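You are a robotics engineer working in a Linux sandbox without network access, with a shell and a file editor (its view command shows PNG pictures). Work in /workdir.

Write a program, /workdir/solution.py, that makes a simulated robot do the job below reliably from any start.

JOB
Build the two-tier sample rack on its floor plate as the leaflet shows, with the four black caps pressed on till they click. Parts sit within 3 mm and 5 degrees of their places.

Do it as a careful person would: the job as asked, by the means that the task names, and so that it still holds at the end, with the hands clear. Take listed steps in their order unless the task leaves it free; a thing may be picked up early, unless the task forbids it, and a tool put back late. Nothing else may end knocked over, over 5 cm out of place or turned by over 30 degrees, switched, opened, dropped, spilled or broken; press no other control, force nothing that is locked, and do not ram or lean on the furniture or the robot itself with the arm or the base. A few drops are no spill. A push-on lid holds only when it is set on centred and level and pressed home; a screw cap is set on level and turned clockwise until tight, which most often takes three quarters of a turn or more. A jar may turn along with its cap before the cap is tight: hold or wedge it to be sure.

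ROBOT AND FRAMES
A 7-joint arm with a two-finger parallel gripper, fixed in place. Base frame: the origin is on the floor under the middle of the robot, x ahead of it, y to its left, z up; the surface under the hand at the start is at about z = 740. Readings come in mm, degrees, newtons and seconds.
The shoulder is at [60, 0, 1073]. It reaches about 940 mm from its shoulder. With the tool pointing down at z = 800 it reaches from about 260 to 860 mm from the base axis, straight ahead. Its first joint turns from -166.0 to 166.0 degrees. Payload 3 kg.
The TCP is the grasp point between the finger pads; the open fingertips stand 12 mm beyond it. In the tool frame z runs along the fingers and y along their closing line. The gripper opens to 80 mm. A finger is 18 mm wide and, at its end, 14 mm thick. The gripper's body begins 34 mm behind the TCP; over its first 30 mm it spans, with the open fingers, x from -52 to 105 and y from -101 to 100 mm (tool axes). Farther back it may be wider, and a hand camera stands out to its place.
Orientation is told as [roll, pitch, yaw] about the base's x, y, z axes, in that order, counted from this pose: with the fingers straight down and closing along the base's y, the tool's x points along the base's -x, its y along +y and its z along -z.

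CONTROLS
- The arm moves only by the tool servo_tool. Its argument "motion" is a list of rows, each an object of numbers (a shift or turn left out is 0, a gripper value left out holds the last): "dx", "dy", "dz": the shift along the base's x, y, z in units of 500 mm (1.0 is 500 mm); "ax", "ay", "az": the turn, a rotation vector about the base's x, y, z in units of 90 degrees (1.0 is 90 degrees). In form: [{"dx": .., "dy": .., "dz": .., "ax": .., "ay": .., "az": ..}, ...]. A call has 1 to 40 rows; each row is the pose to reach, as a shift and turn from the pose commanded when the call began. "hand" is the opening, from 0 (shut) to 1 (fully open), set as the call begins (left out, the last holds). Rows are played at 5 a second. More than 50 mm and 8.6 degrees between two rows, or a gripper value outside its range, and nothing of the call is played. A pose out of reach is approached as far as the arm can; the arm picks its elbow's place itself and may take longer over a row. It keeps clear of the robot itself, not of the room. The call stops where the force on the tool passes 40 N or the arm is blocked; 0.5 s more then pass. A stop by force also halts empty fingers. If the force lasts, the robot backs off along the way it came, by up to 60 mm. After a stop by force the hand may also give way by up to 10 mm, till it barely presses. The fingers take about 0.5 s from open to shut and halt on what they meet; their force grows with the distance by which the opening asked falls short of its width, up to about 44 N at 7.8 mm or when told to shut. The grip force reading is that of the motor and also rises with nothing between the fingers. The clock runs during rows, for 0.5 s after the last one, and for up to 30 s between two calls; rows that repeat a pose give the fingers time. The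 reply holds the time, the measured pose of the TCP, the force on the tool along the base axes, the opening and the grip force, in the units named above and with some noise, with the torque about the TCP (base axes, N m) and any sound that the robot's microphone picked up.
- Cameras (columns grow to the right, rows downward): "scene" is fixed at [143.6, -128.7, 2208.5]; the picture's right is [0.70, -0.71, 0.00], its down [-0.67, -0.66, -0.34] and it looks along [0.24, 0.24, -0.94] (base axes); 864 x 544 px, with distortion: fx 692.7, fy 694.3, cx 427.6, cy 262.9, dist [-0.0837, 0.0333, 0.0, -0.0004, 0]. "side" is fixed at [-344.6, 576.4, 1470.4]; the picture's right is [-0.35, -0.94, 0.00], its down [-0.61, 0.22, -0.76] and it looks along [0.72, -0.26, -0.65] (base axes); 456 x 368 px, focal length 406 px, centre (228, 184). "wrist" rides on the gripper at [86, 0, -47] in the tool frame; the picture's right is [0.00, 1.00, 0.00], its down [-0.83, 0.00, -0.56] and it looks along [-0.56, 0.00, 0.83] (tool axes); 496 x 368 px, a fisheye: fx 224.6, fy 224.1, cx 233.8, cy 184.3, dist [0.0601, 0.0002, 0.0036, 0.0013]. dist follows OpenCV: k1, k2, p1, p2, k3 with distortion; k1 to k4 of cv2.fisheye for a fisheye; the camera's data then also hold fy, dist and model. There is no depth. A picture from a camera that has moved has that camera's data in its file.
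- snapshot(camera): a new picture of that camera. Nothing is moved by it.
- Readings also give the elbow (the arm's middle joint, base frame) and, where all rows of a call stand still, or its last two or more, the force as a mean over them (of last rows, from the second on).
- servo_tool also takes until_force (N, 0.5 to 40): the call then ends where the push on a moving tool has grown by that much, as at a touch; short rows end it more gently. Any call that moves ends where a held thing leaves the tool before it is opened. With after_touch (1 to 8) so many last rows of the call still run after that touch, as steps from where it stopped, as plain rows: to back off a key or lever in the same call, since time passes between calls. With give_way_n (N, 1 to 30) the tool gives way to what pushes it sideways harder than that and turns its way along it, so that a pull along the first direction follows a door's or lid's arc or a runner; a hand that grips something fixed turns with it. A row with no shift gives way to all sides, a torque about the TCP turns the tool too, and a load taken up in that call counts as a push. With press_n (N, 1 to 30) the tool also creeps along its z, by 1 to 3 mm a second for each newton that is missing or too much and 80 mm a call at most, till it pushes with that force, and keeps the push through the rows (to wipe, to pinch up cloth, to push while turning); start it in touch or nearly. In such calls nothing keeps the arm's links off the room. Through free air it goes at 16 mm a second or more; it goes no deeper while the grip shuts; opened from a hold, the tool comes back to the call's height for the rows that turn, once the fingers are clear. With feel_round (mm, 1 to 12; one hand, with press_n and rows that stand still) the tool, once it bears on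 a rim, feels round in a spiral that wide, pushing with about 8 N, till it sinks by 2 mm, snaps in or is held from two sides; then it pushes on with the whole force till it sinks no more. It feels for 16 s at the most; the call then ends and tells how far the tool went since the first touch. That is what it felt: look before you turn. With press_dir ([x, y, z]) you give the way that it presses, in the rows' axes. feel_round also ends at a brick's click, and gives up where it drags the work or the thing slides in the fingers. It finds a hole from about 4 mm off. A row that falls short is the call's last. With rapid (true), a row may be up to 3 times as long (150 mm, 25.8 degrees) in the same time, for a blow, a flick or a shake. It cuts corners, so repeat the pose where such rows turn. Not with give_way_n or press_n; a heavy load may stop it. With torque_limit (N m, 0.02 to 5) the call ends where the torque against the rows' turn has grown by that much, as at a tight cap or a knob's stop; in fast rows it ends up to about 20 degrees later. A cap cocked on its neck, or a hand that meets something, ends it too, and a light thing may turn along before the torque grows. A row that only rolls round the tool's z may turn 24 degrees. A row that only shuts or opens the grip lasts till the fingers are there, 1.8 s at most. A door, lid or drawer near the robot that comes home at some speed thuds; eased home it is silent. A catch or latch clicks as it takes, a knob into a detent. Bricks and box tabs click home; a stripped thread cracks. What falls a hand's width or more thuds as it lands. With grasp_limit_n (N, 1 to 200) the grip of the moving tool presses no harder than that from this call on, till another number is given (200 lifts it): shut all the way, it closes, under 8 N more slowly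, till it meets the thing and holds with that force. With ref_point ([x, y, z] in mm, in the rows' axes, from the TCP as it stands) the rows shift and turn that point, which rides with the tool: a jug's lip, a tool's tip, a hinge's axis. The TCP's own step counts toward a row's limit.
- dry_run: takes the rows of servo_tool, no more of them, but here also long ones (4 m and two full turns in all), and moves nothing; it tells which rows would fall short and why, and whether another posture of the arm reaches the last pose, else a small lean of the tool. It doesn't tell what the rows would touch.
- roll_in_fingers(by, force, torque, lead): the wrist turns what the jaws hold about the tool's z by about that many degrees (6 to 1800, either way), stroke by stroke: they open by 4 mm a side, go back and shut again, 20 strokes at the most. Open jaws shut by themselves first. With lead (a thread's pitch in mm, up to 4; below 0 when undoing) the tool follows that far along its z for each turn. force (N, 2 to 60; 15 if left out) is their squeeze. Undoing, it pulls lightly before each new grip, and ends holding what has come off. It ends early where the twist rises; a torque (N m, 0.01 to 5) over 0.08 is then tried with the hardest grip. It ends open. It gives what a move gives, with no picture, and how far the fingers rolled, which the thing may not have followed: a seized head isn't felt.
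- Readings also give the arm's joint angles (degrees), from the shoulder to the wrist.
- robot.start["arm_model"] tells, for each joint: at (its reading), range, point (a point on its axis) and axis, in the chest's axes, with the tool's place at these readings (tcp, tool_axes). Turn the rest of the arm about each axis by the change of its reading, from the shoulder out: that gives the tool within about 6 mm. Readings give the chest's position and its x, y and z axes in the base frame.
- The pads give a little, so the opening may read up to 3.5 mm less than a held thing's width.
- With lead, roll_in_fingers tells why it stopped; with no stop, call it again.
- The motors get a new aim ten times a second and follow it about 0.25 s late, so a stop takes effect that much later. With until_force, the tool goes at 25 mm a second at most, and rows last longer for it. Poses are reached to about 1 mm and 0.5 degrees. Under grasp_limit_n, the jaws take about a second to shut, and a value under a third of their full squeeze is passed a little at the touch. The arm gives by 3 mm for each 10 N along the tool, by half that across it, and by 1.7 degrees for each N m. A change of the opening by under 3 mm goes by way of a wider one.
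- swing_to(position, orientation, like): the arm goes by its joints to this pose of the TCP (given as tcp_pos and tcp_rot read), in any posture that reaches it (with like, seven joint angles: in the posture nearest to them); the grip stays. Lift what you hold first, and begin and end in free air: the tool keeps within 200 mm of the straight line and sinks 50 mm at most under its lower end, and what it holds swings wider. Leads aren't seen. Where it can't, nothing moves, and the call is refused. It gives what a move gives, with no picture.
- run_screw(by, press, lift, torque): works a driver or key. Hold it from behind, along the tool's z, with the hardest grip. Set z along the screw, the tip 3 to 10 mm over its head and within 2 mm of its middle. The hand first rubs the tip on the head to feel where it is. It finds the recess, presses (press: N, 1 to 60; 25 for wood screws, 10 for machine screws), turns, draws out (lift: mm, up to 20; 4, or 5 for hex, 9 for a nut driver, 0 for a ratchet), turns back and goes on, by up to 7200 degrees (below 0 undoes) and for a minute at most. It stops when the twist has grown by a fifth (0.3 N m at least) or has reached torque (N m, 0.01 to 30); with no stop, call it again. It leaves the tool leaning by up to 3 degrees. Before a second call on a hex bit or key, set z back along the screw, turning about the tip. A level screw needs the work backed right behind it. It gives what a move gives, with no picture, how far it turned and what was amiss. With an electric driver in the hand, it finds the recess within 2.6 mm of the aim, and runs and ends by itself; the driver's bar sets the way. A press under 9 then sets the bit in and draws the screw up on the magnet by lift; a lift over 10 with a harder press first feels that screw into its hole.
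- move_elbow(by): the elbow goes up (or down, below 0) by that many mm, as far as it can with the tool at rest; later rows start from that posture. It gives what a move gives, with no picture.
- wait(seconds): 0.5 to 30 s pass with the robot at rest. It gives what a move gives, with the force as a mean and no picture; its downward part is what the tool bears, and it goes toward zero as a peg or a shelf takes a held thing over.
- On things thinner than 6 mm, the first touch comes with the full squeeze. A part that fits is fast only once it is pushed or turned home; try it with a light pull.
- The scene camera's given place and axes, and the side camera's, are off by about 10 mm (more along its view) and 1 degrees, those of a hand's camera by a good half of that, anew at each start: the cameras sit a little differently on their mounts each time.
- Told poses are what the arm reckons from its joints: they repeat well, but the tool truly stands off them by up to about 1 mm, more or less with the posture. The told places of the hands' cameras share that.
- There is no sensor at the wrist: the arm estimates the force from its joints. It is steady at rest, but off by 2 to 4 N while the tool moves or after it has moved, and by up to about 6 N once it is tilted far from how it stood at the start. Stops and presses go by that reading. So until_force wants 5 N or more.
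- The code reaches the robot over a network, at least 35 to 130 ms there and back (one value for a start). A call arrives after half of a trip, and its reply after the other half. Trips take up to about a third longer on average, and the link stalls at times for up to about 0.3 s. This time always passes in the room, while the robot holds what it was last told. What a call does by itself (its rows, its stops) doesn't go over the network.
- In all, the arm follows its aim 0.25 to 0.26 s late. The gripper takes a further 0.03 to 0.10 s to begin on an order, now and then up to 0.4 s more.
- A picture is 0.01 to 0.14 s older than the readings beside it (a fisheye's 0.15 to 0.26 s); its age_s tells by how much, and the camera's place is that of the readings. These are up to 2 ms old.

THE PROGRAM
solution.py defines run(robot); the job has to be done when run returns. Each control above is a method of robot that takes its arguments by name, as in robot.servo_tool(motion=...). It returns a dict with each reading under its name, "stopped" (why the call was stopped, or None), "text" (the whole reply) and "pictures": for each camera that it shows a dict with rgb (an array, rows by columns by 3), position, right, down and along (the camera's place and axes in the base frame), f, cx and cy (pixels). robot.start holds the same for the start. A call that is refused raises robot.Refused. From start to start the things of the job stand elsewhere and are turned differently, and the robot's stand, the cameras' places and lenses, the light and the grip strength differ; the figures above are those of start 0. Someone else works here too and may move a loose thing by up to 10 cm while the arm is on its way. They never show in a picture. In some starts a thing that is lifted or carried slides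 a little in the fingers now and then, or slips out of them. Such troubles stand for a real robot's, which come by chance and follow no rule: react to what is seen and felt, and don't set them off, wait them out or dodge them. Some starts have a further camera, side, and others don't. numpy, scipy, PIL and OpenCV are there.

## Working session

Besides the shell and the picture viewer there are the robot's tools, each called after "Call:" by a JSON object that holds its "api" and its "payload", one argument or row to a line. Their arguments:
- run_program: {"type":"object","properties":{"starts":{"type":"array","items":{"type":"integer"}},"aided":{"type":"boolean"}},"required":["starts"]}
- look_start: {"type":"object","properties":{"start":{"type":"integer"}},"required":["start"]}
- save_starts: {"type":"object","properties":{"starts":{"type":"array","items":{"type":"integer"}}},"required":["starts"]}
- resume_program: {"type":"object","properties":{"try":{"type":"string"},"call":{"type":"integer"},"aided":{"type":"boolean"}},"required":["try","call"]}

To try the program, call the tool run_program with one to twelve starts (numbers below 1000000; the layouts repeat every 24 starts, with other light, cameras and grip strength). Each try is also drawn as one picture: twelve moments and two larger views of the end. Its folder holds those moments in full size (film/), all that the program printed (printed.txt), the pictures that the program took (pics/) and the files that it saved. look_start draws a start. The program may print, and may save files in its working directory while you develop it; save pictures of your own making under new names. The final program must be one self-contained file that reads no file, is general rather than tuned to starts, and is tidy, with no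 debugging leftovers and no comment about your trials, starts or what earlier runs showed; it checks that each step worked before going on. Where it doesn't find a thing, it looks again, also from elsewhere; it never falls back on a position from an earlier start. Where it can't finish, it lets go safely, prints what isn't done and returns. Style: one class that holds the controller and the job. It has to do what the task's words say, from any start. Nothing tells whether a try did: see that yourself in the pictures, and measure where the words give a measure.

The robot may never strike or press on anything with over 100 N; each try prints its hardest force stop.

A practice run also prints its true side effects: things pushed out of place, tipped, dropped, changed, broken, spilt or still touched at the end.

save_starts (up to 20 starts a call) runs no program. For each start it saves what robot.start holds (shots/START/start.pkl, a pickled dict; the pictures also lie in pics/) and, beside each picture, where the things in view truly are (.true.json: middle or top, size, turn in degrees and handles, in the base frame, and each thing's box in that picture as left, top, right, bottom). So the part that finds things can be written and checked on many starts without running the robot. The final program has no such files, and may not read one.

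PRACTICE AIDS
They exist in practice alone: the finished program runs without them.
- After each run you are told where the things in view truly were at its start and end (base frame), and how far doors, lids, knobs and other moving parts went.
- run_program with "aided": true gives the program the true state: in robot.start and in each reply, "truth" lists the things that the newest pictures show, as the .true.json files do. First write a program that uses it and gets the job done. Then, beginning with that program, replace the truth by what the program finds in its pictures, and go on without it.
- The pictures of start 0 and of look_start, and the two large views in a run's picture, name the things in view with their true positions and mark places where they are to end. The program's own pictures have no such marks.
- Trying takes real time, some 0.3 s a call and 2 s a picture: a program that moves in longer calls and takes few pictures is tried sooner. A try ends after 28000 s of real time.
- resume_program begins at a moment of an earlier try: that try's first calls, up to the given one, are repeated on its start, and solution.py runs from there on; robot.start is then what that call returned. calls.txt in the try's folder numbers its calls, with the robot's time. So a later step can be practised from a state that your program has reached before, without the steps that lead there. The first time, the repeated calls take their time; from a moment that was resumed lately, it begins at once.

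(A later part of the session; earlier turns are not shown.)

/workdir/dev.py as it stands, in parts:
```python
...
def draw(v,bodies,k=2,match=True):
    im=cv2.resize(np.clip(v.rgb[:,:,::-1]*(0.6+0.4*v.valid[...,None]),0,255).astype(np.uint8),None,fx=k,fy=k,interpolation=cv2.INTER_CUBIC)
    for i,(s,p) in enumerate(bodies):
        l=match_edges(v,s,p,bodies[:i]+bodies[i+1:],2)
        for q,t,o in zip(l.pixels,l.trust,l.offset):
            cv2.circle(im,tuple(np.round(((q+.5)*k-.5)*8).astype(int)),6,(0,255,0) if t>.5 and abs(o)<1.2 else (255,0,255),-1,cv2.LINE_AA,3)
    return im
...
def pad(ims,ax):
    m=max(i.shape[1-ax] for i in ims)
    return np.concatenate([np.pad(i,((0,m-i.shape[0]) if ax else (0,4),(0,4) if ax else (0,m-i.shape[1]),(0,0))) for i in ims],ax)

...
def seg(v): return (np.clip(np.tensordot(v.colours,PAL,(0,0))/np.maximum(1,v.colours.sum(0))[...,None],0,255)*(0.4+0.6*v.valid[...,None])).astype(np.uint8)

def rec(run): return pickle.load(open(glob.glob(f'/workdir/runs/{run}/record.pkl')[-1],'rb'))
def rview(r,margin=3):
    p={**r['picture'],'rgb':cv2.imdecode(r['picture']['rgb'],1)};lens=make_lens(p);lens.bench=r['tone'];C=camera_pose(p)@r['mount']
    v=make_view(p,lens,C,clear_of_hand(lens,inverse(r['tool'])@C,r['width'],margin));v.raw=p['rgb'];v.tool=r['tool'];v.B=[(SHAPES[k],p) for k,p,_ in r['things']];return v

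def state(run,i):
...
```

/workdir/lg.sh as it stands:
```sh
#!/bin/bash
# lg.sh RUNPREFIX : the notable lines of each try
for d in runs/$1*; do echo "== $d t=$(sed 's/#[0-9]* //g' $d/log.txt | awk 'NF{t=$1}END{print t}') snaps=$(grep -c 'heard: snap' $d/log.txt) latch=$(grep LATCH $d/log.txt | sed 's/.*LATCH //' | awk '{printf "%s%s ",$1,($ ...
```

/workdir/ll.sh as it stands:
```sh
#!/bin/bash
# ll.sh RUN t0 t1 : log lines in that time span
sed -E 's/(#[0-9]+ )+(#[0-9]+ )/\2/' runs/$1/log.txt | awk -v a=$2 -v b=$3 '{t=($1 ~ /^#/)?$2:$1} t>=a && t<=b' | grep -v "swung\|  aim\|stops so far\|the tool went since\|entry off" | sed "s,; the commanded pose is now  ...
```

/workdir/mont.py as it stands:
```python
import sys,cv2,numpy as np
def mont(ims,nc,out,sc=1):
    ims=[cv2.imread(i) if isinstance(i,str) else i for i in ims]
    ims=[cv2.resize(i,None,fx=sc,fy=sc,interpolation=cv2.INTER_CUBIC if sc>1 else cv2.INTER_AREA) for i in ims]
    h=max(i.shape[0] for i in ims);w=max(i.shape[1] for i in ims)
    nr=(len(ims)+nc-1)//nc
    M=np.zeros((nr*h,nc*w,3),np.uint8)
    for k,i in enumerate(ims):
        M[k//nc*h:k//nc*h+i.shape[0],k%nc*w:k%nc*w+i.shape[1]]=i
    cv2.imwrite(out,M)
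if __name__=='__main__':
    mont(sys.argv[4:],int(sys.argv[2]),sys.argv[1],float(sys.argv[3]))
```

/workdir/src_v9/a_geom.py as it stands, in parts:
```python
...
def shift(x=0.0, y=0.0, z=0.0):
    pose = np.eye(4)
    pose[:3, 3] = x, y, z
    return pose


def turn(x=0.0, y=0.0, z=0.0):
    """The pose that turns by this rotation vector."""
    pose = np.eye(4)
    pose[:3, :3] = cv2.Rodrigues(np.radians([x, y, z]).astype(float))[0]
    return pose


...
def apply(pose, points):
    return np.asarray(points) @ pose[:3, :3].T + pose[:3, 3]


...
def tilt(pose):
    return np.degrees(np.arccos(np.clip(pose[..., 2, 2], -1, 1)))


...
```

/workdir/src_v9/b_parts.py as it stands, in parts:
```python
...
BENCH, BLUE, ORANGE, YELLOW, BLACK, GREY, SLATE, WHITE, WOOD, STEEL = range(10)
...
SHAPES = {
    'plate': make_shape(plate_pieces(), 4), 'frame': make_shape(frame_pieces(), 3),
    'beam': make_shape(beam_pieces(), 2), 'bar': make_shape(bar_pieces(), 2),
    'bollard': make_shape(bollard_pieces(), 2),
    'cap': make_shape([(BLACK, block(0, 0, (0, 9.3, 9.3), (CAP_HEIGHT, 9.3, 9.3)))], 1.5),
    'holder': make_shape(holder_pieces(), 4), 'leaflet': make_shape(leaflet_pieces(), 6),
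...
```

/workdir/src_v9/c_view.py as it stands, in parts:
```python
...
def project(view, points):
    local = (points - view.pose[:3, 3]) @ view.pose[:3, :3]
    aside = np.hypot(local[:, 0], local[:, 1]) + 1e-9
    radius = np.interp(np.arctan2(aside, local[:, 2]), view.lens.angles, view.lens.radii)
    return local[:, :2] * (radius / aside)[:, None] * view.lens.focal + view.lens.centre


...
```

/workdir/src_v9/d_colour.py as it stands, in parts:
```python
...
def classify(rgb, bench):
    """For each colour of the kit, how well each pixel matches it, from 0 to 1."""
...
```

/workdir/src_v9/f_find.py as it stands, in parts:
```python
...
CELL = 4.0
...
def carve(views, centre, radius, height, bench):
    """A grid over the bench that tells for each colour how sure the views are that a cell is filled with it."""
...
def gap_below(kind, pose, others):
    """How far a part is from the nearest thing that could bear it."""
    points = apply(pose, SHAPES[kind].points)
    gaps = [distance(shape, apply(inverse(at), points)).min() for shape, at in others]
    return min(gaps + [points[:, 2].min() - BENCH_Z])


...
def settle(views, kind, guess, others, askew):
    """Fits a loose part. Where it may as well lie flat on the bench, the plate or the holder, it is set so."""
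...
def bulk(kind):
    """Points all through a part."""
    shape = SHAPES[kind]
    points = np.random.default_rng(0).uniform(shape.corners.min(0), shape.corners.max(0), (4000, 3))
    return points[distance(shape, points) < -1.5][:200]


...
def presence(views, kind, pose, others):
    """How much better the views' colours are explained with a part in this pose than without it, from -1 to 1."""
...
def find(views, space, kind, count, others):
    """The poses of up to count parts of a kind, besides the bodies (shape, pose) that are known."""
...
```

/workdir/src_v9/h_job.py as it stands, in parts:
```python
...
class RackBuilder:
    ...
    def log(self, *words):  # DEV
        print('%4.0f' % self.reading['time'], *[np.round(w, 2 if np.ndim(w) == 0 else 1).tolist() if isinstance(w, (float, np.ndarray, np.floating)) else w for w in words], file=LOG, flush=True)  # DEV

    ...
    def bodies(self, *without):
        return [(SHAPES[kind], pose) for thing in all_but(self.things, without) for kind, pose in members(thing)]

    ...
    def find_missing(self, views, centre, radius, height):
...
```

Call:
{"api": "run_program", "payload": {
  "starts": [1023,1024,1025,1026,1027,1028],
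  "aided": true
}}

```text
start 1023: the program ran to its end; ended at 1629 s after 807 calls; force stops 0; side effects: none; picture: runs/041_start1023/film.png
truly, at the start (base frame, mm): rack floor plate middle [537.0, -109.0, 756.0], turned -95.0 degrees; end frame middle [430.0, 297.0, 800.0], turned -89.0 degrees; end frame middle [493.0, 162.0, 808.0], turned -139.0 degrees; rack beam middle [693.0, -34.0, 751.0], turned 81.0 degrees; rack beam middle [396.0, -256.0, 751.0], turned -100.0 degrees; deck bar middle [683.0, -327.0, 748.0], turned 27.0 degrees; deck bar middle [679.0, -501.0, 748.0], turned -53.0 degrees; deck bar middle [418.0, -539.0, 748.0], turned 35.0 degrees; end frame middle [669.0, 319.0, 800.0], turned 9.0 degrees; end frame middle [557.0, 402.0, 800.0], turned 132.0 degrees; rack beam middle [346.0, -7.0, 751.0], turned 89.0 degrees; rack beam middle [308.0, -268.0, 751.0], turned 73.0 degrees; deck bar middle [505.0, -345.0, 748.0], turned -167.0 degrees; deck bar middle [552.0, -496.0, 748.0], turned 99.0 degrees; deck bar middle [655.0, -616.0, 748.0], turned 143.0 degrees; guard bollard middle [413.0, 69.0, 763.0], turned -130.0 degrees
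truly, at the end (base frame, mm): rack floor plate middle [537.0, -109.0, 756.0], turned -95.0 degrees; end frame middle [538.0, -213.0, 811.0], turned 85.0 degrees; end frame middle [556.0, -7.0, 811.0], turned -95.0 degrees; rack beam middle [497.0, -105.0, 930.0], turned 85.0 degrees; rack beam middle [597.0, -114.0, 830.0], turned -95.0 degrees; deck bar middle [546.0, -109.0, 831.0], turned 85.0 degrees; deck bar middle [541.0, -167.0, 931.0], turned -95.0 degrees; deck bar middle [541.0, -166.0, 831.0], turned 85.0 degrees; end frame middle [556.0, -7.0, 911.0], turned -95.0 degrees; end frame middle [538.0, -213.0, 911.0], turned 85.0 degrees; rack beam middle [497.0, -105.0, 830.0], turned 85.0 degrees; rack beam middle [596.0, -114.0, 930.0], turned 85.0 degrees; deck bar middle [552.0, -51.0, 831.0], turned -95.0 degrees; deck bar middle [547.0, -110.0, 931.0], turned 85.0 degrees; deck bar middle [551.0, -52.0, 931.0], turned 85.0 degrees; guard bollard middle [477.0, 7.0, 774.0], turned -144.0 degrees
Setback: a bar slipped out of the fingers.
Setback: a bar slipped out of the fingers.
Setback: a bar slipped out of the fingers.
Setback: a cap slipped out of the fingers.
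Setback: a cap slipped out of the fingers.
Setback: a cap slipped out of the fingers.
The rack is built.

start 1024: the program ran to its end; ended at 1672 s after 806 calls; force stops 0; side effects: none; picture: runs/041_start1024/film.png
truly, at the start (base frame, mm): rack floor plate middle [640.0, -50.0, 756.0], turned -90.0 degrees; end frame middle [644.0, 129.0, 808.0], turned 96.0 degrees; end frame middle [816.0, 230.0, 808.0], turned -57.0 degrees; rack beam middle [409.0, 59.0, 751.0], turned -89.0 degrees; rack beam middle [498.0, -225.0, 751.0], turned -93.0 degrees; deck bar middle [610.0, -419.0, 748.0], turned -122.0 degrees; deck bar middle [629.0, -281.0, 748.0], turned -75.0 degrees; deck bar middle [755.0, -448.0, 748.0], turned -58.0 degrees; end frame middle [640.0, 214.0, 808.0], turned -61.0 degrees; end frame middle [627.0, 411.0, 807.0], turned 2.0 degrees; rack beam middle [462.0, 41.0, 751.0], turned -96.0 degrees; rack beam middle [436.0, -186.0, 751.0], turned -96.0 degrees; deck bar middle [782.0, -195.0, 748.0], turned 175.0 degrees; deck bar middle [651.0, -591.0, 748.0], turned 61.0 degrees; deck bar middle [450.0, -399.0, 748.0], turned 133.0 degrees; guard bollard middle [493.0, 329.0, 763.0], turned -70.0 degrees
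truly, at the end (base frame, mm): rack floor plate middle [640.0, -50.0, 756.0], turned -90.0 degrees; end frame middle [651.0, -154.0, 811.0], turned 90.0 degrees; end frame middle [650.0, 53.0, 811.0], turned -90.0 degrees; rack beam middle [701.0, -51.0, 930.0], turned -90.0 degrees; rack beam middle [700.0, -50.0, 830.0], turned -90.0 degrees; deck bar middle [649.0, -50.0, 931.0], turned 90.0 degrees; deck bar middle [650.0, 8.0, 931.0], turned -90.0 degrees; deck bar middle [649.0, -108.0, 931.0], turned -90.0 degrees; end frame middle [650.0, -154.0, 911.0], turned 90.0 degrees; end frame middle [650.0, 53.0, 911.0], turned -90.0 degrees; rack beam middle [601.0, -51.0, 930.0], turned -90.0 degrees; rack beam middle [600.0, -50.0, 830.0], turned -90.0 degrees; deck bar middle [650.0, -108.0, 831.0], turned -90.0 degrees; deck bar middle [649.0, 8.0, 831.0], turned 90.0 degrees; deck bar middle [649.0, -49.0, 831.0], turned 90.0 degrees; guard bollard middle [571.0, -160.0, 774.0], turned -123.0 degrees
Setback: the fingers did not get round a bar.
Setback: a bar slipped out of the fingers.
Setback: a bar slipped out of the fingers.
Setback: a bar slipped out of the fingers.
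Setback: a bar slipped out of the fingers.
The rack is built.

start 1025: the program ran to its end; ended at 2763 s after 1076 calls; force stops 0; side effects: none; picture: runs/041_start1025/film.png
truly, at the start (base frame, mm): rack floor plate middle [543.0, -162.0, 756.0], turned -93.0 degrees; end frame middle [565.0, 65.0, 815.0], turned -90.0 degrees; end frame middle [658.0, 89.0, 800.0], turned -6.0 degrees; rack beam middle [474.0, 13.0, 751.0], turned 178.0 degrees; rack beam middle [416.0, -252.0, 751.0], turned -97.0 degrees; deck bar middle [577.0, -359.0, 748.0], turned -70.0 degrees; deck bar middle [706.0, -470.0, 748.0], turned 39.0 degrees; deck bar middle [586.0, -466.0, 748.0], turned -75.0 degrees; end frame middle [518.0, 335.0, 800.0], turned -139.0 degrees; end frame middle [492.0, 157.0, 808.0], turned -51.0 degrees; rack beam middle [317.0, -64.0, 751.0], turned 91.0 degrees; rack beam middle [335.0, -370.0, 751.0], turned 75.0 degrees; deck bar middle [575.0, -594.0, 748.0], turned -110.0 degrees; deck bar middle [379.0, -620.0, 748.0], turned 91.0 degrees; deck bar middle [461.0, -454.0, 748.0], turned 11.0 degrees; guard bollard middle [728.0, 140.0, 763.0], turned -96.0 degrees
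truly, at the end (base frame, mm): rack floor plate middle [543.0, -162.0, 756.0], turned -93.0 degrees; end frame middle [559.0, -58.0, 811.0], turned -93.0 degrees; end frame middle [547.0, -266.0, 811.0], turned 87.0 degrees; rack beam middle [503.0, -158.0, 830.0], turned 87.0 degrees; rack beam middle [603.0, -165.0, 930.0], turned -94.0 degrees; deck bar middle [557.0, -104.0, 831.0], turned -93.0 degrees; deck bar middle [553.0, -162.0, 931.0], turned 87.0 degrees; deck bar middle [525.0, -232.0, 805.0], turned -16.0 degrees; end frame middle [547.0, -266.0, 911.0], turned 87.0 degrees; end frame middle [559.0, -58.0, 911.0], turned -93.0 degrees; rack beam middle [504.0, -159.0, 930.0], turned 87.0 degrees; rack beam middle [604.0, -164.0, 830.0], turned 87.0 degrees; deck bar middle [558.0, -105.0, 931.0], turned -94.0 degrees; deck bar middle [549.0, -217.0, 831.0], turned 87.0 degrees; deck bar middle [554.0, -161.0, 831.0], turned 87.0 degrees; guard bollard middle [467.0, -267.0, 774.0], turned -129.0 degrees
Setback: a frame slipped out of the fingers.
Setback: a bar slipped out of the fingers.
Setback: a bar slipped out of the fingers.
Setback: a beam slipped out of the fingers.
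Setback: a bar slipped out of the fingers.
Setback: no further bar is to be found.
Setback: no further bar is to be found.
Not done: 1 x bar, 4 x cap

start 1026: the program ran to its end; ended at 2630 s after 1222 calls; force stops 0; side effects: sr bar2 was dropped, not set down; sr bar5 was dropped, not set down; sr bar1 was dropped, not set down; picture: runs/041_start1026/film.png
truly, at the start (base frame, mm): rack floor plate middle [587.0, 278.0, 756.0], turned -47.0 degrees; end frame middle [420.0, 429.0, 815.0], turned -48.0 degrees; end frame middle [378.0, 475.0, 815.0], turned -48.0 degrees; rack beam middle [395.0, 232.0, 751.0], turned -58.0 degrees; rack beam middle [531.0, 29.0, 751.0], turned -54.0 degrees; deck bar middle [734.0, 76.0, 748.0], turned -41.0 degrees; deck bar middle [748.0, -155.0, 748.0], turned -16.0 degrees; deck bar middle [922.0, 7.0, 748.0], turned 28.0 degrees; end frame middle [218.0, 538.0, 808.0], turned 57.0 degrees; end frame middle [311.0, 621.0, 808.0], turned -36.0 degrees; rack beam middle [334.0, 181.0, 751.0], turned 133.0 degrees; rack beam middle [571.0, -72.0, 751.0], turned -45.0 degrees; deck bar middle [760.0, 10.0, 748.0], turned -58.0 degrees; deck bar middle [831.0, -74.0, 748.0], turned -127.0 degrees; deck bar middle [881.0, -218.0, 748.0], turned -80.0 degrees; guard bollard middle [260.0, 288.0, 763.0], turned -158.0 degrees
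truly, at the end (base frame, mm): rack floor plate middle [587.0, 278.0, 756.0], turned -47.0 degrees; end frame middle [523.0, 360.0, 811.0], turned -47.0 degrees; end frame middle [665.0, 210.0, 811.0], turned 133.0 degrees; rack beam middle [631.0, 320.0, 830.0], turned -47.0 degrees; rack beam middle [778.0, -91.0, 751.0], turned 60.0 degrees; deck bar middle [394.0, 632.0, 748.0], turned 30.0 degrees; deck bar middle [235.0, 404.0, 748.0], turned 0.0 degrees; deck bar middle [155.0, 502.0, 748.0], turned 0.0 degrees; end frame middle [314.0, 326.0, 800.0], turned 180.0 degrees; end frame middle [761.0, 102.0, 800.0], turned -60.0 degrees; rack beam middle [557.0, 251.0, 830.0], turned 133.0 degrees; rack beam middle [474.0, 584.0, 751.0], turned -60.0 degrees; deck bar middle [617.0, -10.0, 748.0], turned -60.0 degrees; deck bar middle [186.0, 600.0, 748.0], turned 30.0 degrees; deck bar middle [732.0, -10.0, 748.0], turned 120.0 degrees; guard bollard middle [460.0, 310.0, 774.0], turned -178.0 degrees
Setback: a beam slipped out of the fingers.
Setback: a bar slipped out of the fingers.
Setback: a bar slipped out of the fingers.
Setback: a frame slipped out of the fingers.
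Setback: a bar slipped out of the fingers.
Setback: a bar slipped out of the fingers.
Setback: a cap slipped out of the fingers.
Not done: 6 x bar, 2 x frame, 2 x beam, 4 x cap

start 1027: the program ran to its end; ended at 1987 s after 970 calls; force stops 1, the hardest at 48 N; side effects: none; picture: runs/041_start1027/film.png
truly, at the start (base frame, mm): rack floor plate middle [558.0, -68.0, 756.0], turned 94.0 degrees; end frame middle [515.0, 165.0, 815.0], turned -90.0 degrees; end frame middle [515.0, 227.0, 815.0], turned -90.0 degrees; rack beam middle [368.0, 142.0, 751.0], turned -86.0 degrees; rack beam middle [354.0, -139.0, 751.0], turned -89.0 degrees; deck bar middle [427.0, -288.0, 748.0], turned 178.0 degrees; deck bar middle [542.0, -258.0, 748.0], turned -102.0 degrees; deck bar middle [687.0, -401.0, 748.0], turned -126.0 degrees; end frame middle [515.0, 289.0, 815.0], turned -90.0 degrees; end frame middle [420.0, 425.0, 800.0], turned 117.0 degrees; rack beam middle [285.0, 191.0, 751.0], turned -88.0 degrees; rack beam middle [315.0, -73.0, 751.0], turned -90.0 degrees; deck bar middle [323.0, -296.0, 748.0], turned 92.0 degrees; deck bar middle [388.0, -432.0, 748.0], turned 161.0 degrees; deck bar middle [411.0, -574.0, 748.0], turned 115.0 degrees; guard bollard middle [421.0, 41.0, 763.0], turned -105.0 degrees
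truly, at the end (base frame, mm): rack floor plate middle [559.0, -72.0, 756.0], turned 94.0 degrees; end frame middle [557.0, -176.0, 811.0], turned 94.0 degrees; end frame middle [540.0, 30.0, 811.0], turned -86.0 degrees; rack beam middle [499.0, -77.0, 830.0], turned -85.0 degrees; rack beam middle [499.0, -76.0, 930.0], turned -85.0 degrees; deck bar middle [547.0, -72.0, 931.0], turned 94.0 degrees; deck bar middle [549.0, -74.0, 831.0], turned -85.0 degrees; deck bar middle [543.0, -16.0, 831.0], turned -85.0 degrees; end frame middle [540.0, 30.0, 911.0], turned -86.0 degrees; end frame middle [557.0, -175.0, 911.0], turned 94.0 degrees; rack beam middle [598.0, -70.0, 830.0], turned -85.0 degrees; rack beam middle [598.0, -69.0, 930.0], turned -85.0 degrees; deck bar middle [554.0, -132.0, 831.0], turned 95.0 degrees; deck bar middle [542.0, -15.0, 931.0], turned -85.0 degrees; deck bar middle [553.0, -130.0, 931.0], turned -86.0 degrees; guard bollard middle [637.0, -176.0, 774.0], turned -110.0 degrees
Setback: a bar slipped out of the fingers.
Setback: the hand was stopped on its way.
Setback: a bar slipped out of the fingers.
Setback: a bar slipped out of the fingers.
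Setback: a cap slipped out of the fingers.
Setback: a cap slipped out of the fingers.
Setback: a cap seems to be upside down.
Setback: a cap slipped out of the fingers.
The rack is built.

start 1028: the program ran to its end; ended at 1851 s after 887 calls; force stops 0; side effects: none; picture: runs/041_start1028/film.png
truly, at the start (base frame, mm): rack floor plate middle [529.0, -82.0, 756.0], turned -91.0 degrees; end frame middle [521.0, 105.0, 815.0], turned -87.0 degrees; end frame middle [347.0, 231.0, 800.0], turned 77.0 degrees; rack beam middle [352.0, -5.0, 751.0], turned -95.0 degrees; rack beam middle [310.0, -199.0, 751.0], turned -89.0 degrees; deck bar middle [501.0, -269.0, 748.0], turned 82.0 degrees; deck bar middle [561.0, -339.0, 748.0], turned -100.0 degrees; deck bar middle [318.0, -377.0, 748.0], turned 162.0 degrees; end frame middle [320.0, 314.0, 800.0], turned 92.0 degrees; end frame middle [568.0, 382.0, 808.0], turned -10.0 degrees; rack beam middle [280.0, 38.0, 751.0], turned 78.0 degrees; rack beam middle [252.0, -241.0, 751.0], turned -85.0 degrees; deck bar middle [392.0, -445.0, 748.0], turned -13.0 degrees; deck bar middle [584.0, -522.0, 748.0], turned 109.0 degrees; deck bar middle [300.0, -545.0, 748.0], turned -29.0 degrees; guard bollard middle [519.0, 388.0, 763.0], turned -83.0 degrees
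truly, at the end (base frame, mm): rack floor plate middle [529.0, -82.0, 756.0], turned -91.0 degrees; end frame middle [541.0, 21.0, 811.0], turned -91.0 degrees; end frame middle [538.0, -185.0, 811.0], turned 89.0 degrees; rack beam middle [489.0, -81.0, 830.0], turned -91.0 degrees; rack beam middle [589.0, -83.0, 830.0], turned -91.0 degrees; deck bar middle [541.0, -25.0, 831.0], turned 89.0 degrees; deck bar middle [540.0, -82.0, 831.0], turned -91.0 degrees; deck bar middle [541.0, -24.0, 931.0], turned -90.0 degrees; end frame middle [538.0, -185.0, 911.0], turned 89.0 degrees; end frame middle [541.0, 21.0, 911.0], turned -91.0 degrees; rack beam middle [490.0, -82.0, 930.0], turned 89.0 degrees; rack beam middle [589.0, -83.0, 930.0], turned -91.0 degrees; deck bar middle [539.0, -83.0, 931.0], turned 90.0 degrees; deck bar middle [537.0, -140.0, 831.0], turned 89.0 degrees; deck bar middle [538.0, -140.0, 931.0], turned 90.0 degrees; guard bollard middle [458.0, -190.0, 774.0], turned 139.0 degrees
Setback: the fingers missed a cap.
Setback: a bar slipped out of the fingers.
Setback: a bar slipped out of the fingers.
Setback: a bar slipped out of the fingers.
Setback: a cap slipped out of the fingers.
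Setback: a cap seems to be upside down.
Setback: a cap slipped out of the fingers.
Setback: a cap slipped out of the fingers.
The rack is built.
```

```bash
cd /workdir && N=24 W=100 ./lg.sh 041_start1025 | grep -v "slipped\|FAR" | tail -16; N=60 W=100 ./lg.sh 041_start1026 | grep -v "slipped\|FAR" | tail -36; grep -B8 -A3 "stopped on its way" runs/041_start1027/log.txt | sed -E 's/(#[0-9]+ )+(#[0-9]+ )/\2/; s/([0-9]{2})\.[0-9]+/\1/g' | cut -c1-170
```

```text
 382 aside cap None [350, 415, 740] 0.0
 449 aside bar None [462, -561, 740] 0.0
#54  512 found frame [717, 258, 740] 0.0 rack 335
 643 INJECTED DROP bar [182, -14, 160]
 666 found bar [508, -321, 740] 0.0 rack 52
 666 DRAG bar [551, -35, 770, 20, -0.2, 89] [601, -41, 770, 19, 2.0, 95]
 782 INJECTED DROP bar [20, 43, 161]
 805 missing {'bar': 1}
 848 missing {'bar': 1}
#101  905 missing {'bar': 1}
1028 aside bar None [478, -464, 740] 0.0
1139 found beam [414, -253, 740] 0.0 rack 82
1139 missing {'bar': 1}
1191 missing {'bar': 1}
#137 1252 missing {'bar': 1}
1422 found bar [617, -398, 740] 0.0 rack 127
1154 INJECTED DROP bar [57, 4.4, 263]
1179 found bar [655, 237, 764] 90 rack 0.0
1179 aside bar 13 [731, -9.9, 740] 0.0
1214 aside beam 12 [778, -90, 740] 0.0
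1243 aside beam 11 [459, 597, 740] 0.0
1275 aside frame 10 [258, 405, 740] 0.0
1302 aside frame 9 [759, 107, 740] 0.0
1331 found frame [533, 351, 863] 91 rack 0.0
1331 found bar [619, 233, 852] 87 rack 0.0
1331 missing {'bar': 3}
1381 found bar [632, 241, 823] 0.34 rack 0.0
1381 aside frame None [588, 58, 749] 79
1456 aside frame None [115, 502, 740] 0.0
1486 aside bar None [610, -9.9, 796] 90
1531 found bar [554, -17, 740] 0.0 rack 203
1730 INJECTED DROP bar [155, -18, 261]
1755 found bar [683, 98, 756] 180 rack 88
1755 DRAG bar [635, 10, 772, 20, 19, -31] [629, 5.5, 772, 18, 21, -26]
1823 aside bar None [730, -9.4, 756] 180
1889 aside bar None [254, 383, 796] 90
1945 found bar [277, 349, 740] 0.0 rack 204
1945 found cap [361, 296, 740] 0.0 rack 124
2000 INJECTED DROP bar [309, -23, 191]
#235 2028 found bar [654, -113, 740] 0.0 rack 284
2165 INJECTED DROP cap [-67, -14, 268]
2188 found cap [630, 377, 740] 0.0 rack 40
2188 aside bar 15 [730, -10, 740] 0.0
2245 aside bar 14 [154, 501, 740] 0.0
2292 aside bar 13 [233, 406, 740] 0.0
2337 aside beam 12 [778, -89, 740] 0.0
2384 aside beam 11 [472, 583, 740] 0.0
2432 aside frame 10 [320, 325, 740] 0.0
2476 aside frame 9 [757, 108, 740] 0.0
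2514 aside bar 8 [617, -9.2, 740] 0.0
2551 aside bar 7 [185, 599, 740] 0.0
2588 aside bar 6 [392, 631, 740] 0.0
#59  572 refit beam None [365, 106, 740] by 0.84 q 0.93
 572 aside bar None [541, -485, 740] 0.0
 572 PICK bar tilt 0.0 [478, -10, 768, -8.1, -12, 147] grasp [0.0, 46, 17] open 44 cost 4.1
#60  583 refit bar None [564, -118, 751] by 0.23 q 0.8
 589 width 25 off [-0.5, -0.2, 0.2] [-0.3, 0.9, -0.6]
 590 edge 344 False
 592   >> stops so far: 1, the hardest at 48 N [541, -116, 906] 25
 592   >> stopped in row 5: the force on the tool passed its limit at 48 N (the readings are from after the stop); the commanded pose is now the measured one [541, -116, 
 592 TROUBLE the hand was stopped on its way 
 593   >> stops so far: 1, the hardest at 48 N [541, -117, 923] 25
 597   >> stops so far: 1, the hardest at 48 N [558, 443, 907] 25
 599   >> stops so far: 1, the hardest at 48 N [558, 443, 906] 25
```

```bash
cd /workdir && N=14 ./ll.sh 041_start1025 780 960 | grep -v "rest \|crept"; cat > t50.py <<'E'
from dev import *
ims=[]
for run,I,c in (('041_start1025',(82,83,84,85,86),(540,-200,800)),('041_start1027',(56,58,60),(564,-118,780))):
  R=rec(run)
  for i in I:
    v=rview(R[i]);px=project(v,np.array([c],float))[0].astype(int);r=85 if i!=60 else 140
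    im=np.pad(v.raw,((199,199),(199,199),(0,0)))[px[1]-r+199:px[1]+r+199,px[0]-r+199:px[0]+r+199,::-1]
    ims.append(cv2.resize((255*(im/255)**.6).astype(np.uint8),(380,380),interpolation=cv2.INTER_CUBIC))
mont(ims,4,'v/a.png',1)
E
python3 t50.py
```

```text
 780 edge 302 False
 782 INJECTED DROP bar [20,43,161]
 787 TROUBLE a bar slipped out of the fingers 
#86  805 rack by [0.6,-0.1,0.0] 0.11 q 0.71
 805 missing {'bar': 1}
#91  848 rack by [-0.2,0.0,0.0] -0.1 q 0.75
 848 missing {'bar': 1}
#101  905 missing {'bar': 1}
 905 PICK bar tilt 0.0 [690,-54,754,-0.0,0.0,-5.7] grasp [-0.0,-0.0,14] open 44 cost 0.19
#102  937 refit bar None [463,-560,740] by 1.41 q 0.91
 943 width 25 off [0.2,-0.8,-0.3] [-1.1,0.1,-0.1]
 944 edge 190 False
#103  948 in hand by [-0.0,0.5,-0.2] [-0.0,0.0,0.3] q 0.64
 948 rack by [-0.9,0.1,-0.0] 0.08 q 0.62Traceback (most recent call last):
  File "/workdir/t50.py", line 8, in <module>
    ims.append(cv2.resize((255*(im/255)**.6).astype(np.uint8),(380,380),interpolation=cv2.INTER_CUBIC))
               ~~~~~~~~~~^^^^^^^^^^^^^^^^^^^^^^^^^^^^^^^^^^^^^^^^^^^^^^^^^^^^^^^^^^^^^^^^^^^^^^^^^^^^^
cv2.error: OpenCV(4.12.0) /io/opencv/modules/imgproc/src/resize.cpp:4208: error: (-215:Assertion failed) !ssize.empty() in function 'resize'
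```

View /workdir/v/a.png

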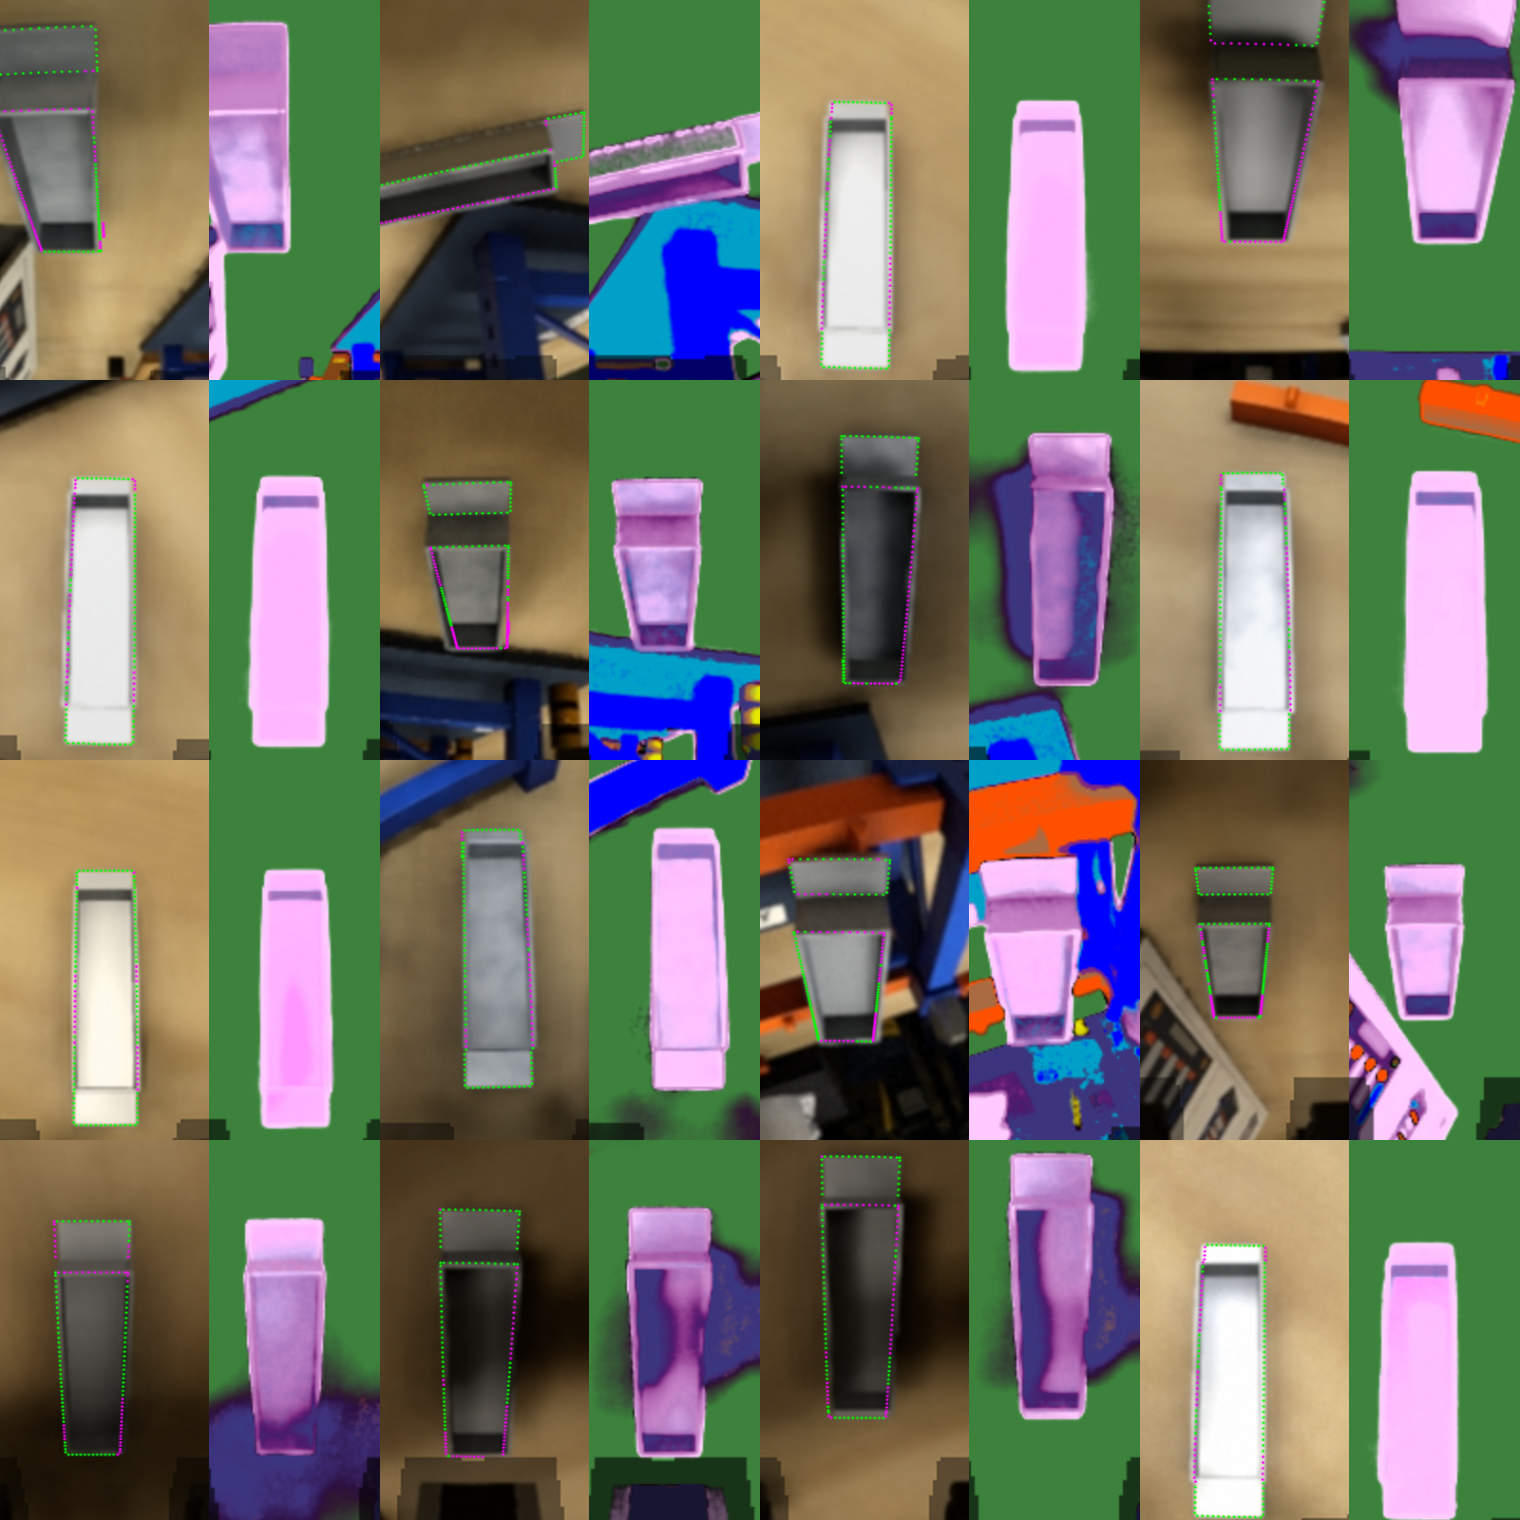

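```bash
cd /workdir && sed -i 's/\[0\].astype(int);r=85/[0].astype(int).clip(40,330);r=85/; s/(56,58,60)/(52,53,60)/' t50.py && python3 t50.py
```

```text
(no output)
```

View /workdir/v/a.png

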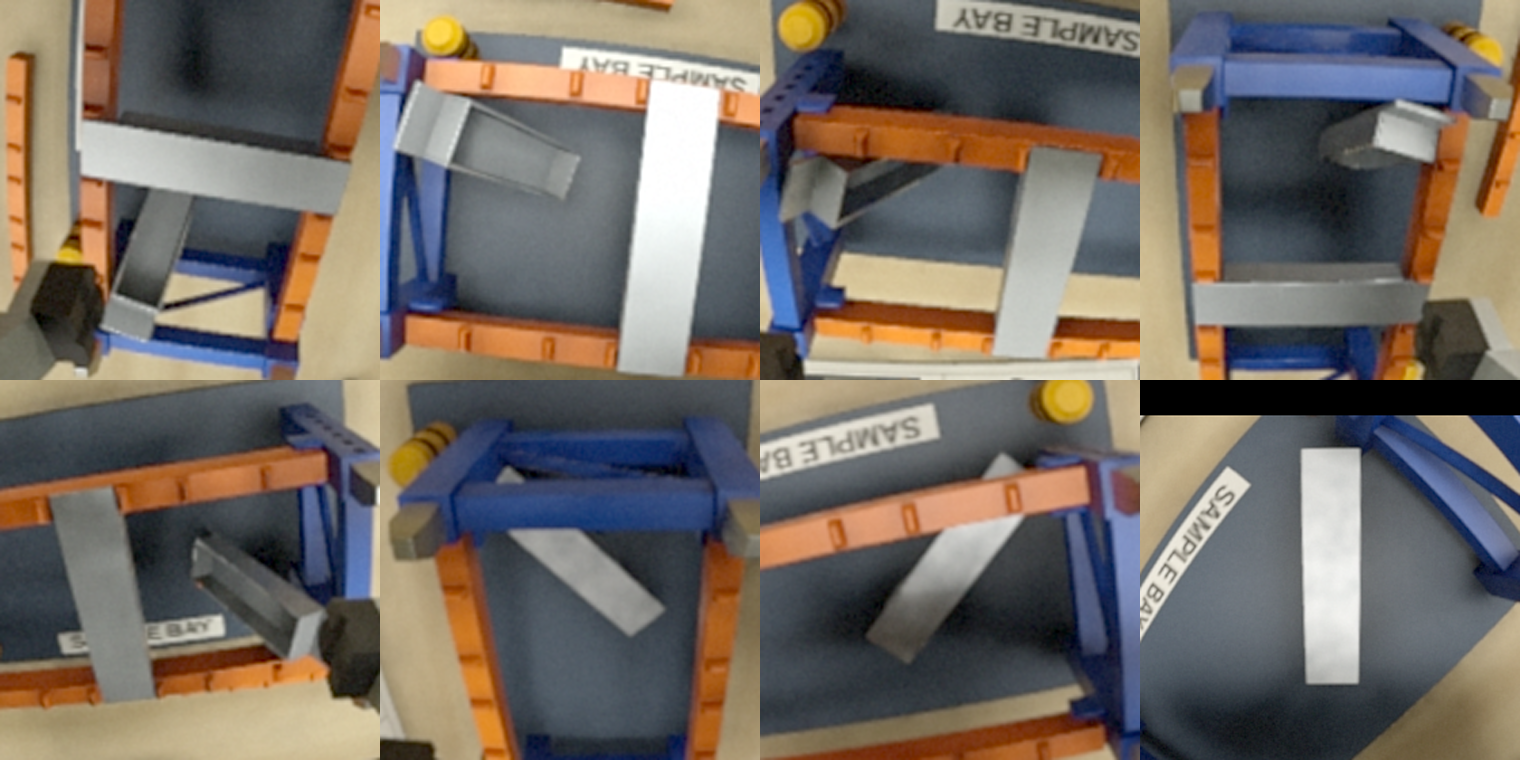

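```bash
cd /workdir && cat > t51.py <<'E'
from dev import *
run='041_start1025';R=rec(run);ims=[]
for a in (82,87):
    b=state(run,a);V=[rview(r,5) for r in R[a:a+5]];find.log.clear()
    b.find_missing(V,np.array([540,-200,800.]),300,280);print(find.log)
    B=b.bodies();res=[]
    for pitch in (115,125,135):
      for yaw in range(0,360,15):
        g=shift(525,-232,803)@turn(0,0,yaw)@turn(pitch)@shift(0,0,-8)
        if apply(g,(0,50,8))[1]>-250 : continue
        p,q=settle(V,'bar',g,B,True);p,q=settle(V,'bar',p,B,True);res.append((q,p))
    q,p=max(res,key=lambda r:r[0]);print(q,tilt(p),apply(p,(0,0,8)),presence(V,'bar',p,B),gap_below('bar',p,B))
    sp=carve(V,np.array([540,-200,800.]),300,280,b.bench);c=np.round((apply(p,bulk('bar'))-sp.origin)/CELL).astype(int);print(np.percentile(sp.filled[GREY][tuple(c.T)],[10,50,90]))
    if a==82:
      for v in V:
        px=project(v,np.array([(525,-232,803.)]))[0].astype(int).clip(70,400)*2;s=np.s_[px[1]-140:px[1]+140,px[0]-140:px[0]+140]
        ims.append(np.vstack([draw(v,[(SHAPES['bar'],p)]+B)[s],cv2.resize(seg(v),None,fx=2,fy=2)[s]]))
mont(ims,5,'v/a.png',1)
E
python3 t51.py; cat src/d_colour.py
```

```text
 793 missing {'bar': 1}
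[]
0.5717713654265942 119.78667056160707 [ 523.78 -227.56  803.95] 0.23814237 0.30994057491807325
[-0.15  0.15  0.51]
 836 missing {'bar': 1}
[]
0.6014655024925524 119.59798669259976 [ 524.4  -227.85  804.64] 0.23901202 -0.24362141372625956
[-0.24  0.21  0.56]
def tones(rgb):
    """Red against green, blue against green, and green, as logarithms."""
    red, green, blue = np.moveaxis(np.log(np.asarray(rgb, np.float32) + 8), -1, 0)
    return np.array([red - green, blue - green, green])


def bench_tone(images):
    """The tones of the bench top, the commonest bright tan in these images: it tells the colour cast."""
    rgb = np.vstack([cv2.blur(np.asarray(image, np.float32), (3, 3))[::3, ::3].reshape(-1, 3) for image in images])
    found = tones(rgb[(rgb[:, 1] > 0.6 * np.percentile(rgb[:, 1], 85)) & (rgb[:, 0] < 250)])
    found = found[:, (found[0] > 0) & (found[0] < 0.4) & (found[1] > -0.7) & (found[1] < -0.24)]
    return np.median(found, axis=1) if found.shape[1] > 200 else np.array([0.17, -0.4, 5.1])


def classify(rgb, bench):
    """For each colour of the kit, how well each pixel matches it, from 0 to 1."""
    warm, cool, light = tones(rgb) - (bench - (0.17, -0.4, 0)).astype(np.float32)[:, None, None]
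    redder, bluer = warm - 0.17 + 0.055 * light, cool + 0.4 - 0.17 * light
    neutral = ramp(cool - warm, -0.42, -0.25) * ramp(cool - warm, 0.15, 0.03)
    match = np.zeros((STEEL,) + light.shape, np.float32)
    match[BLUE] = ramp(cool + 0.3 * warm, 0.1, 0.25)
    match[ORANGE] = ramp(warm + 0.22 * cool, 0.2, 0.32) * ramp(light + warm, -1.9, -1.5)
    match[YELLOW] = ramp(cool + 2 * warm, 0.2, -0.15) * ramp(cool, -0.7, -0.95) * ramp(warm + 0.1 * light, 0.12, 0.22)
    match[BENCH] = ramp(abs(redder), 0.075, 0.04) * ramp(abs(bluer), 0.17, 0.1) * ramp(light, -1.2, -0.7)
    match[WOOD] = ramp(redder, 0.04, 0.08) * ramp(light, -1.5, -1.1) * (1 - match[ORANGE]) * (1 - match[YELLOW])
    match[BLACK] = np.maximum(ramp(light, -0.7, -1.7), neutral * ramp(light, -0.15, -0.4))
    match[BLACK] *= (1 - match[[BLUE, ORANGE, YELLOW]].max(0)) * ramp(cool - warm, 0.07, -0.05)
    match[GREY] = ramp(bluer, 0.12, 0.2) * ramp(cool - warm, 0.12, 0.02) * ramp(light, -1.3, -0.6)
    match[WHITE] = ramp(bluer, 0.08, 0.16) * ramp(cool - warm, 0, -0.1) * ramp(light, -1.2, -0.5)
    match[[GREY, WHITE]] *= ramp(warm, 0.2, 0.1)
    match[SLATE] = np.maximum(ramp(cool - warm, -0.1, 0.05) * ramp(light, 0, -0.2), 0.5 * ramp(light, -1.1, -1.6))
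    match[SLATE] *= 1 - match[BLUE]
    return match
```

View /workdir/v/a.png

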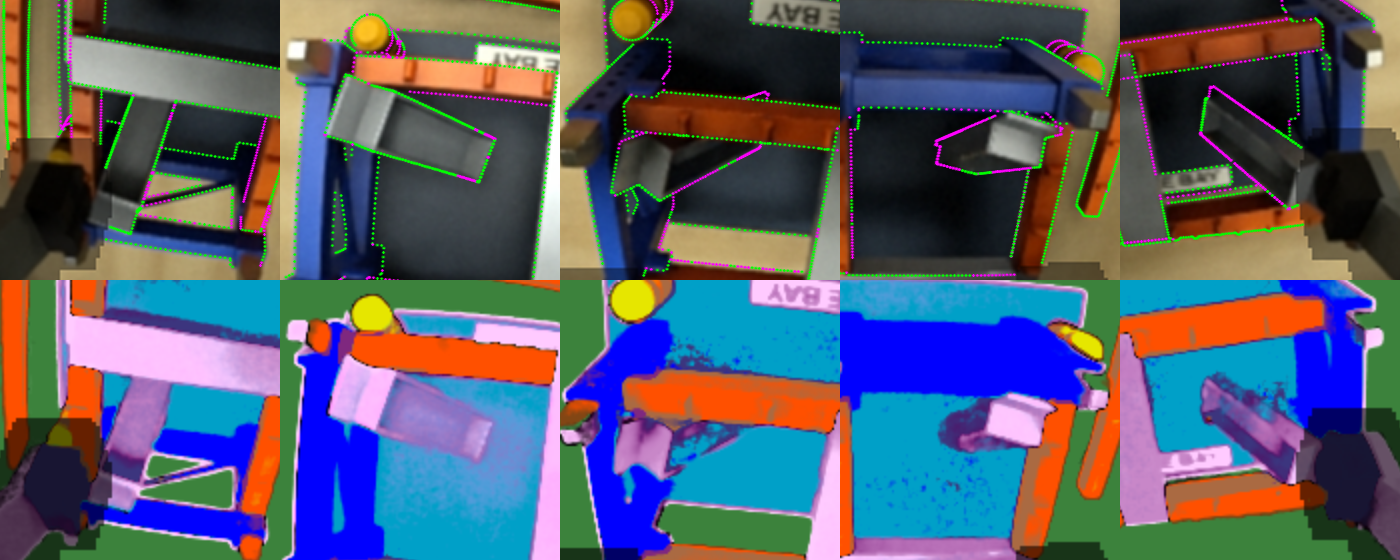

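```bash
cd /workdir && cat > t52.py <<'E'
from dev import *
run='041_start1025';R=rec(run)
for a in (82,87):
  for d in (0.5,0.9):
    b=state(run,a);V=[rview(r,5) for r in R[a:a+5]];find.log.clear()
    for v in V: v.colours[GREY]=classify(v.rgb*np.exp(d),v.lens.bench)[GREY]
    b.find_missing(V,np.array([540,-200,800.]),300,280);print(d,find.log)
    B=state(run,a).bodies();res=[]
    for pitch in (120,):
      for yaw in range(0,360,15):
        g=shift(525,-229,803)@turn(0,0,yaw)@turn(pitch)@shift(0,0,-8)
        if apply(g,(0,50,8))[1]>-250 : continue
        p,q=settle(V,'bar',g,B,True);p,q=settle(V,'bar',p,B,True);res.append((q,p))
    q,p=max(res,key=lambda r:r[0]);print('  ',q,tilt(p),apply(p,(0,0,8)),presence(V,'bar',p,B),gap_below('bar',p,B))
    sp=carve(V,np.array([540,-200,800.]),300,280,b.bench);c=np.round((apply(p,bulk('bar'))-sp.origin)/CELL).astype(int);print('  ',np.percentile(sp.filled[GREY][tuple(c.T)],[10,50,90]))
E
python3 t52.py; sed -n '/def make_view/,/^$/p' src/c_view.py
```

```text
 793 missing {'bar': 1}
0.5 []
   0.6952254890595885 119.76752778264769 [ 523.82 -227.59  803.9 ] 0.4281176 0.28523385743869767
   [0.21 0.52 0.76]
 793 found bar [526.0, -220.8, 808.0] 119.95 rack 0.0
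 793 missing {}
0.9 [('bar', [0.66], [526.0, -221.0, 808.0])]
   0.7190800005934542 119.89395397396054 [ 524.1  -227.57  803.92] 0.47454196 0.09903861160955785
   [0.27 0.55 0.8 ]
 836 missing {'bar': 1}
0.5 []
   0.6959472888737677 119.64747407780182 [ 524.5  -227.84  804.7 ] 0.45613995 -0.2606497835333812
   [0.19 0.71 0.87]
 836 missing {'bar': 1}
0.9 []
   0.7051198289770838 119.65873693739705 [ 524.5  -227.88  804.58] 0.514771 -0.22626583369924447
   [0.45 0.75 0.88]
def make_view(picture, lens, pose, clear):
    valid = cv2.erode((lens.field & clear).astype(np.uint8), np.ones((5, 5), np.uint8), borderValue=0)
    rgb = cv2.GaussianBlur(np.asarray(picture['rgb'], np.float32), (0, 0), 0.6)
    return SimpleNamespace(lens=lens, pose=pose, rgb=rgb, valid=valid.astype(np.float32),
                           colours=classify(rgb, lens.bench))
```

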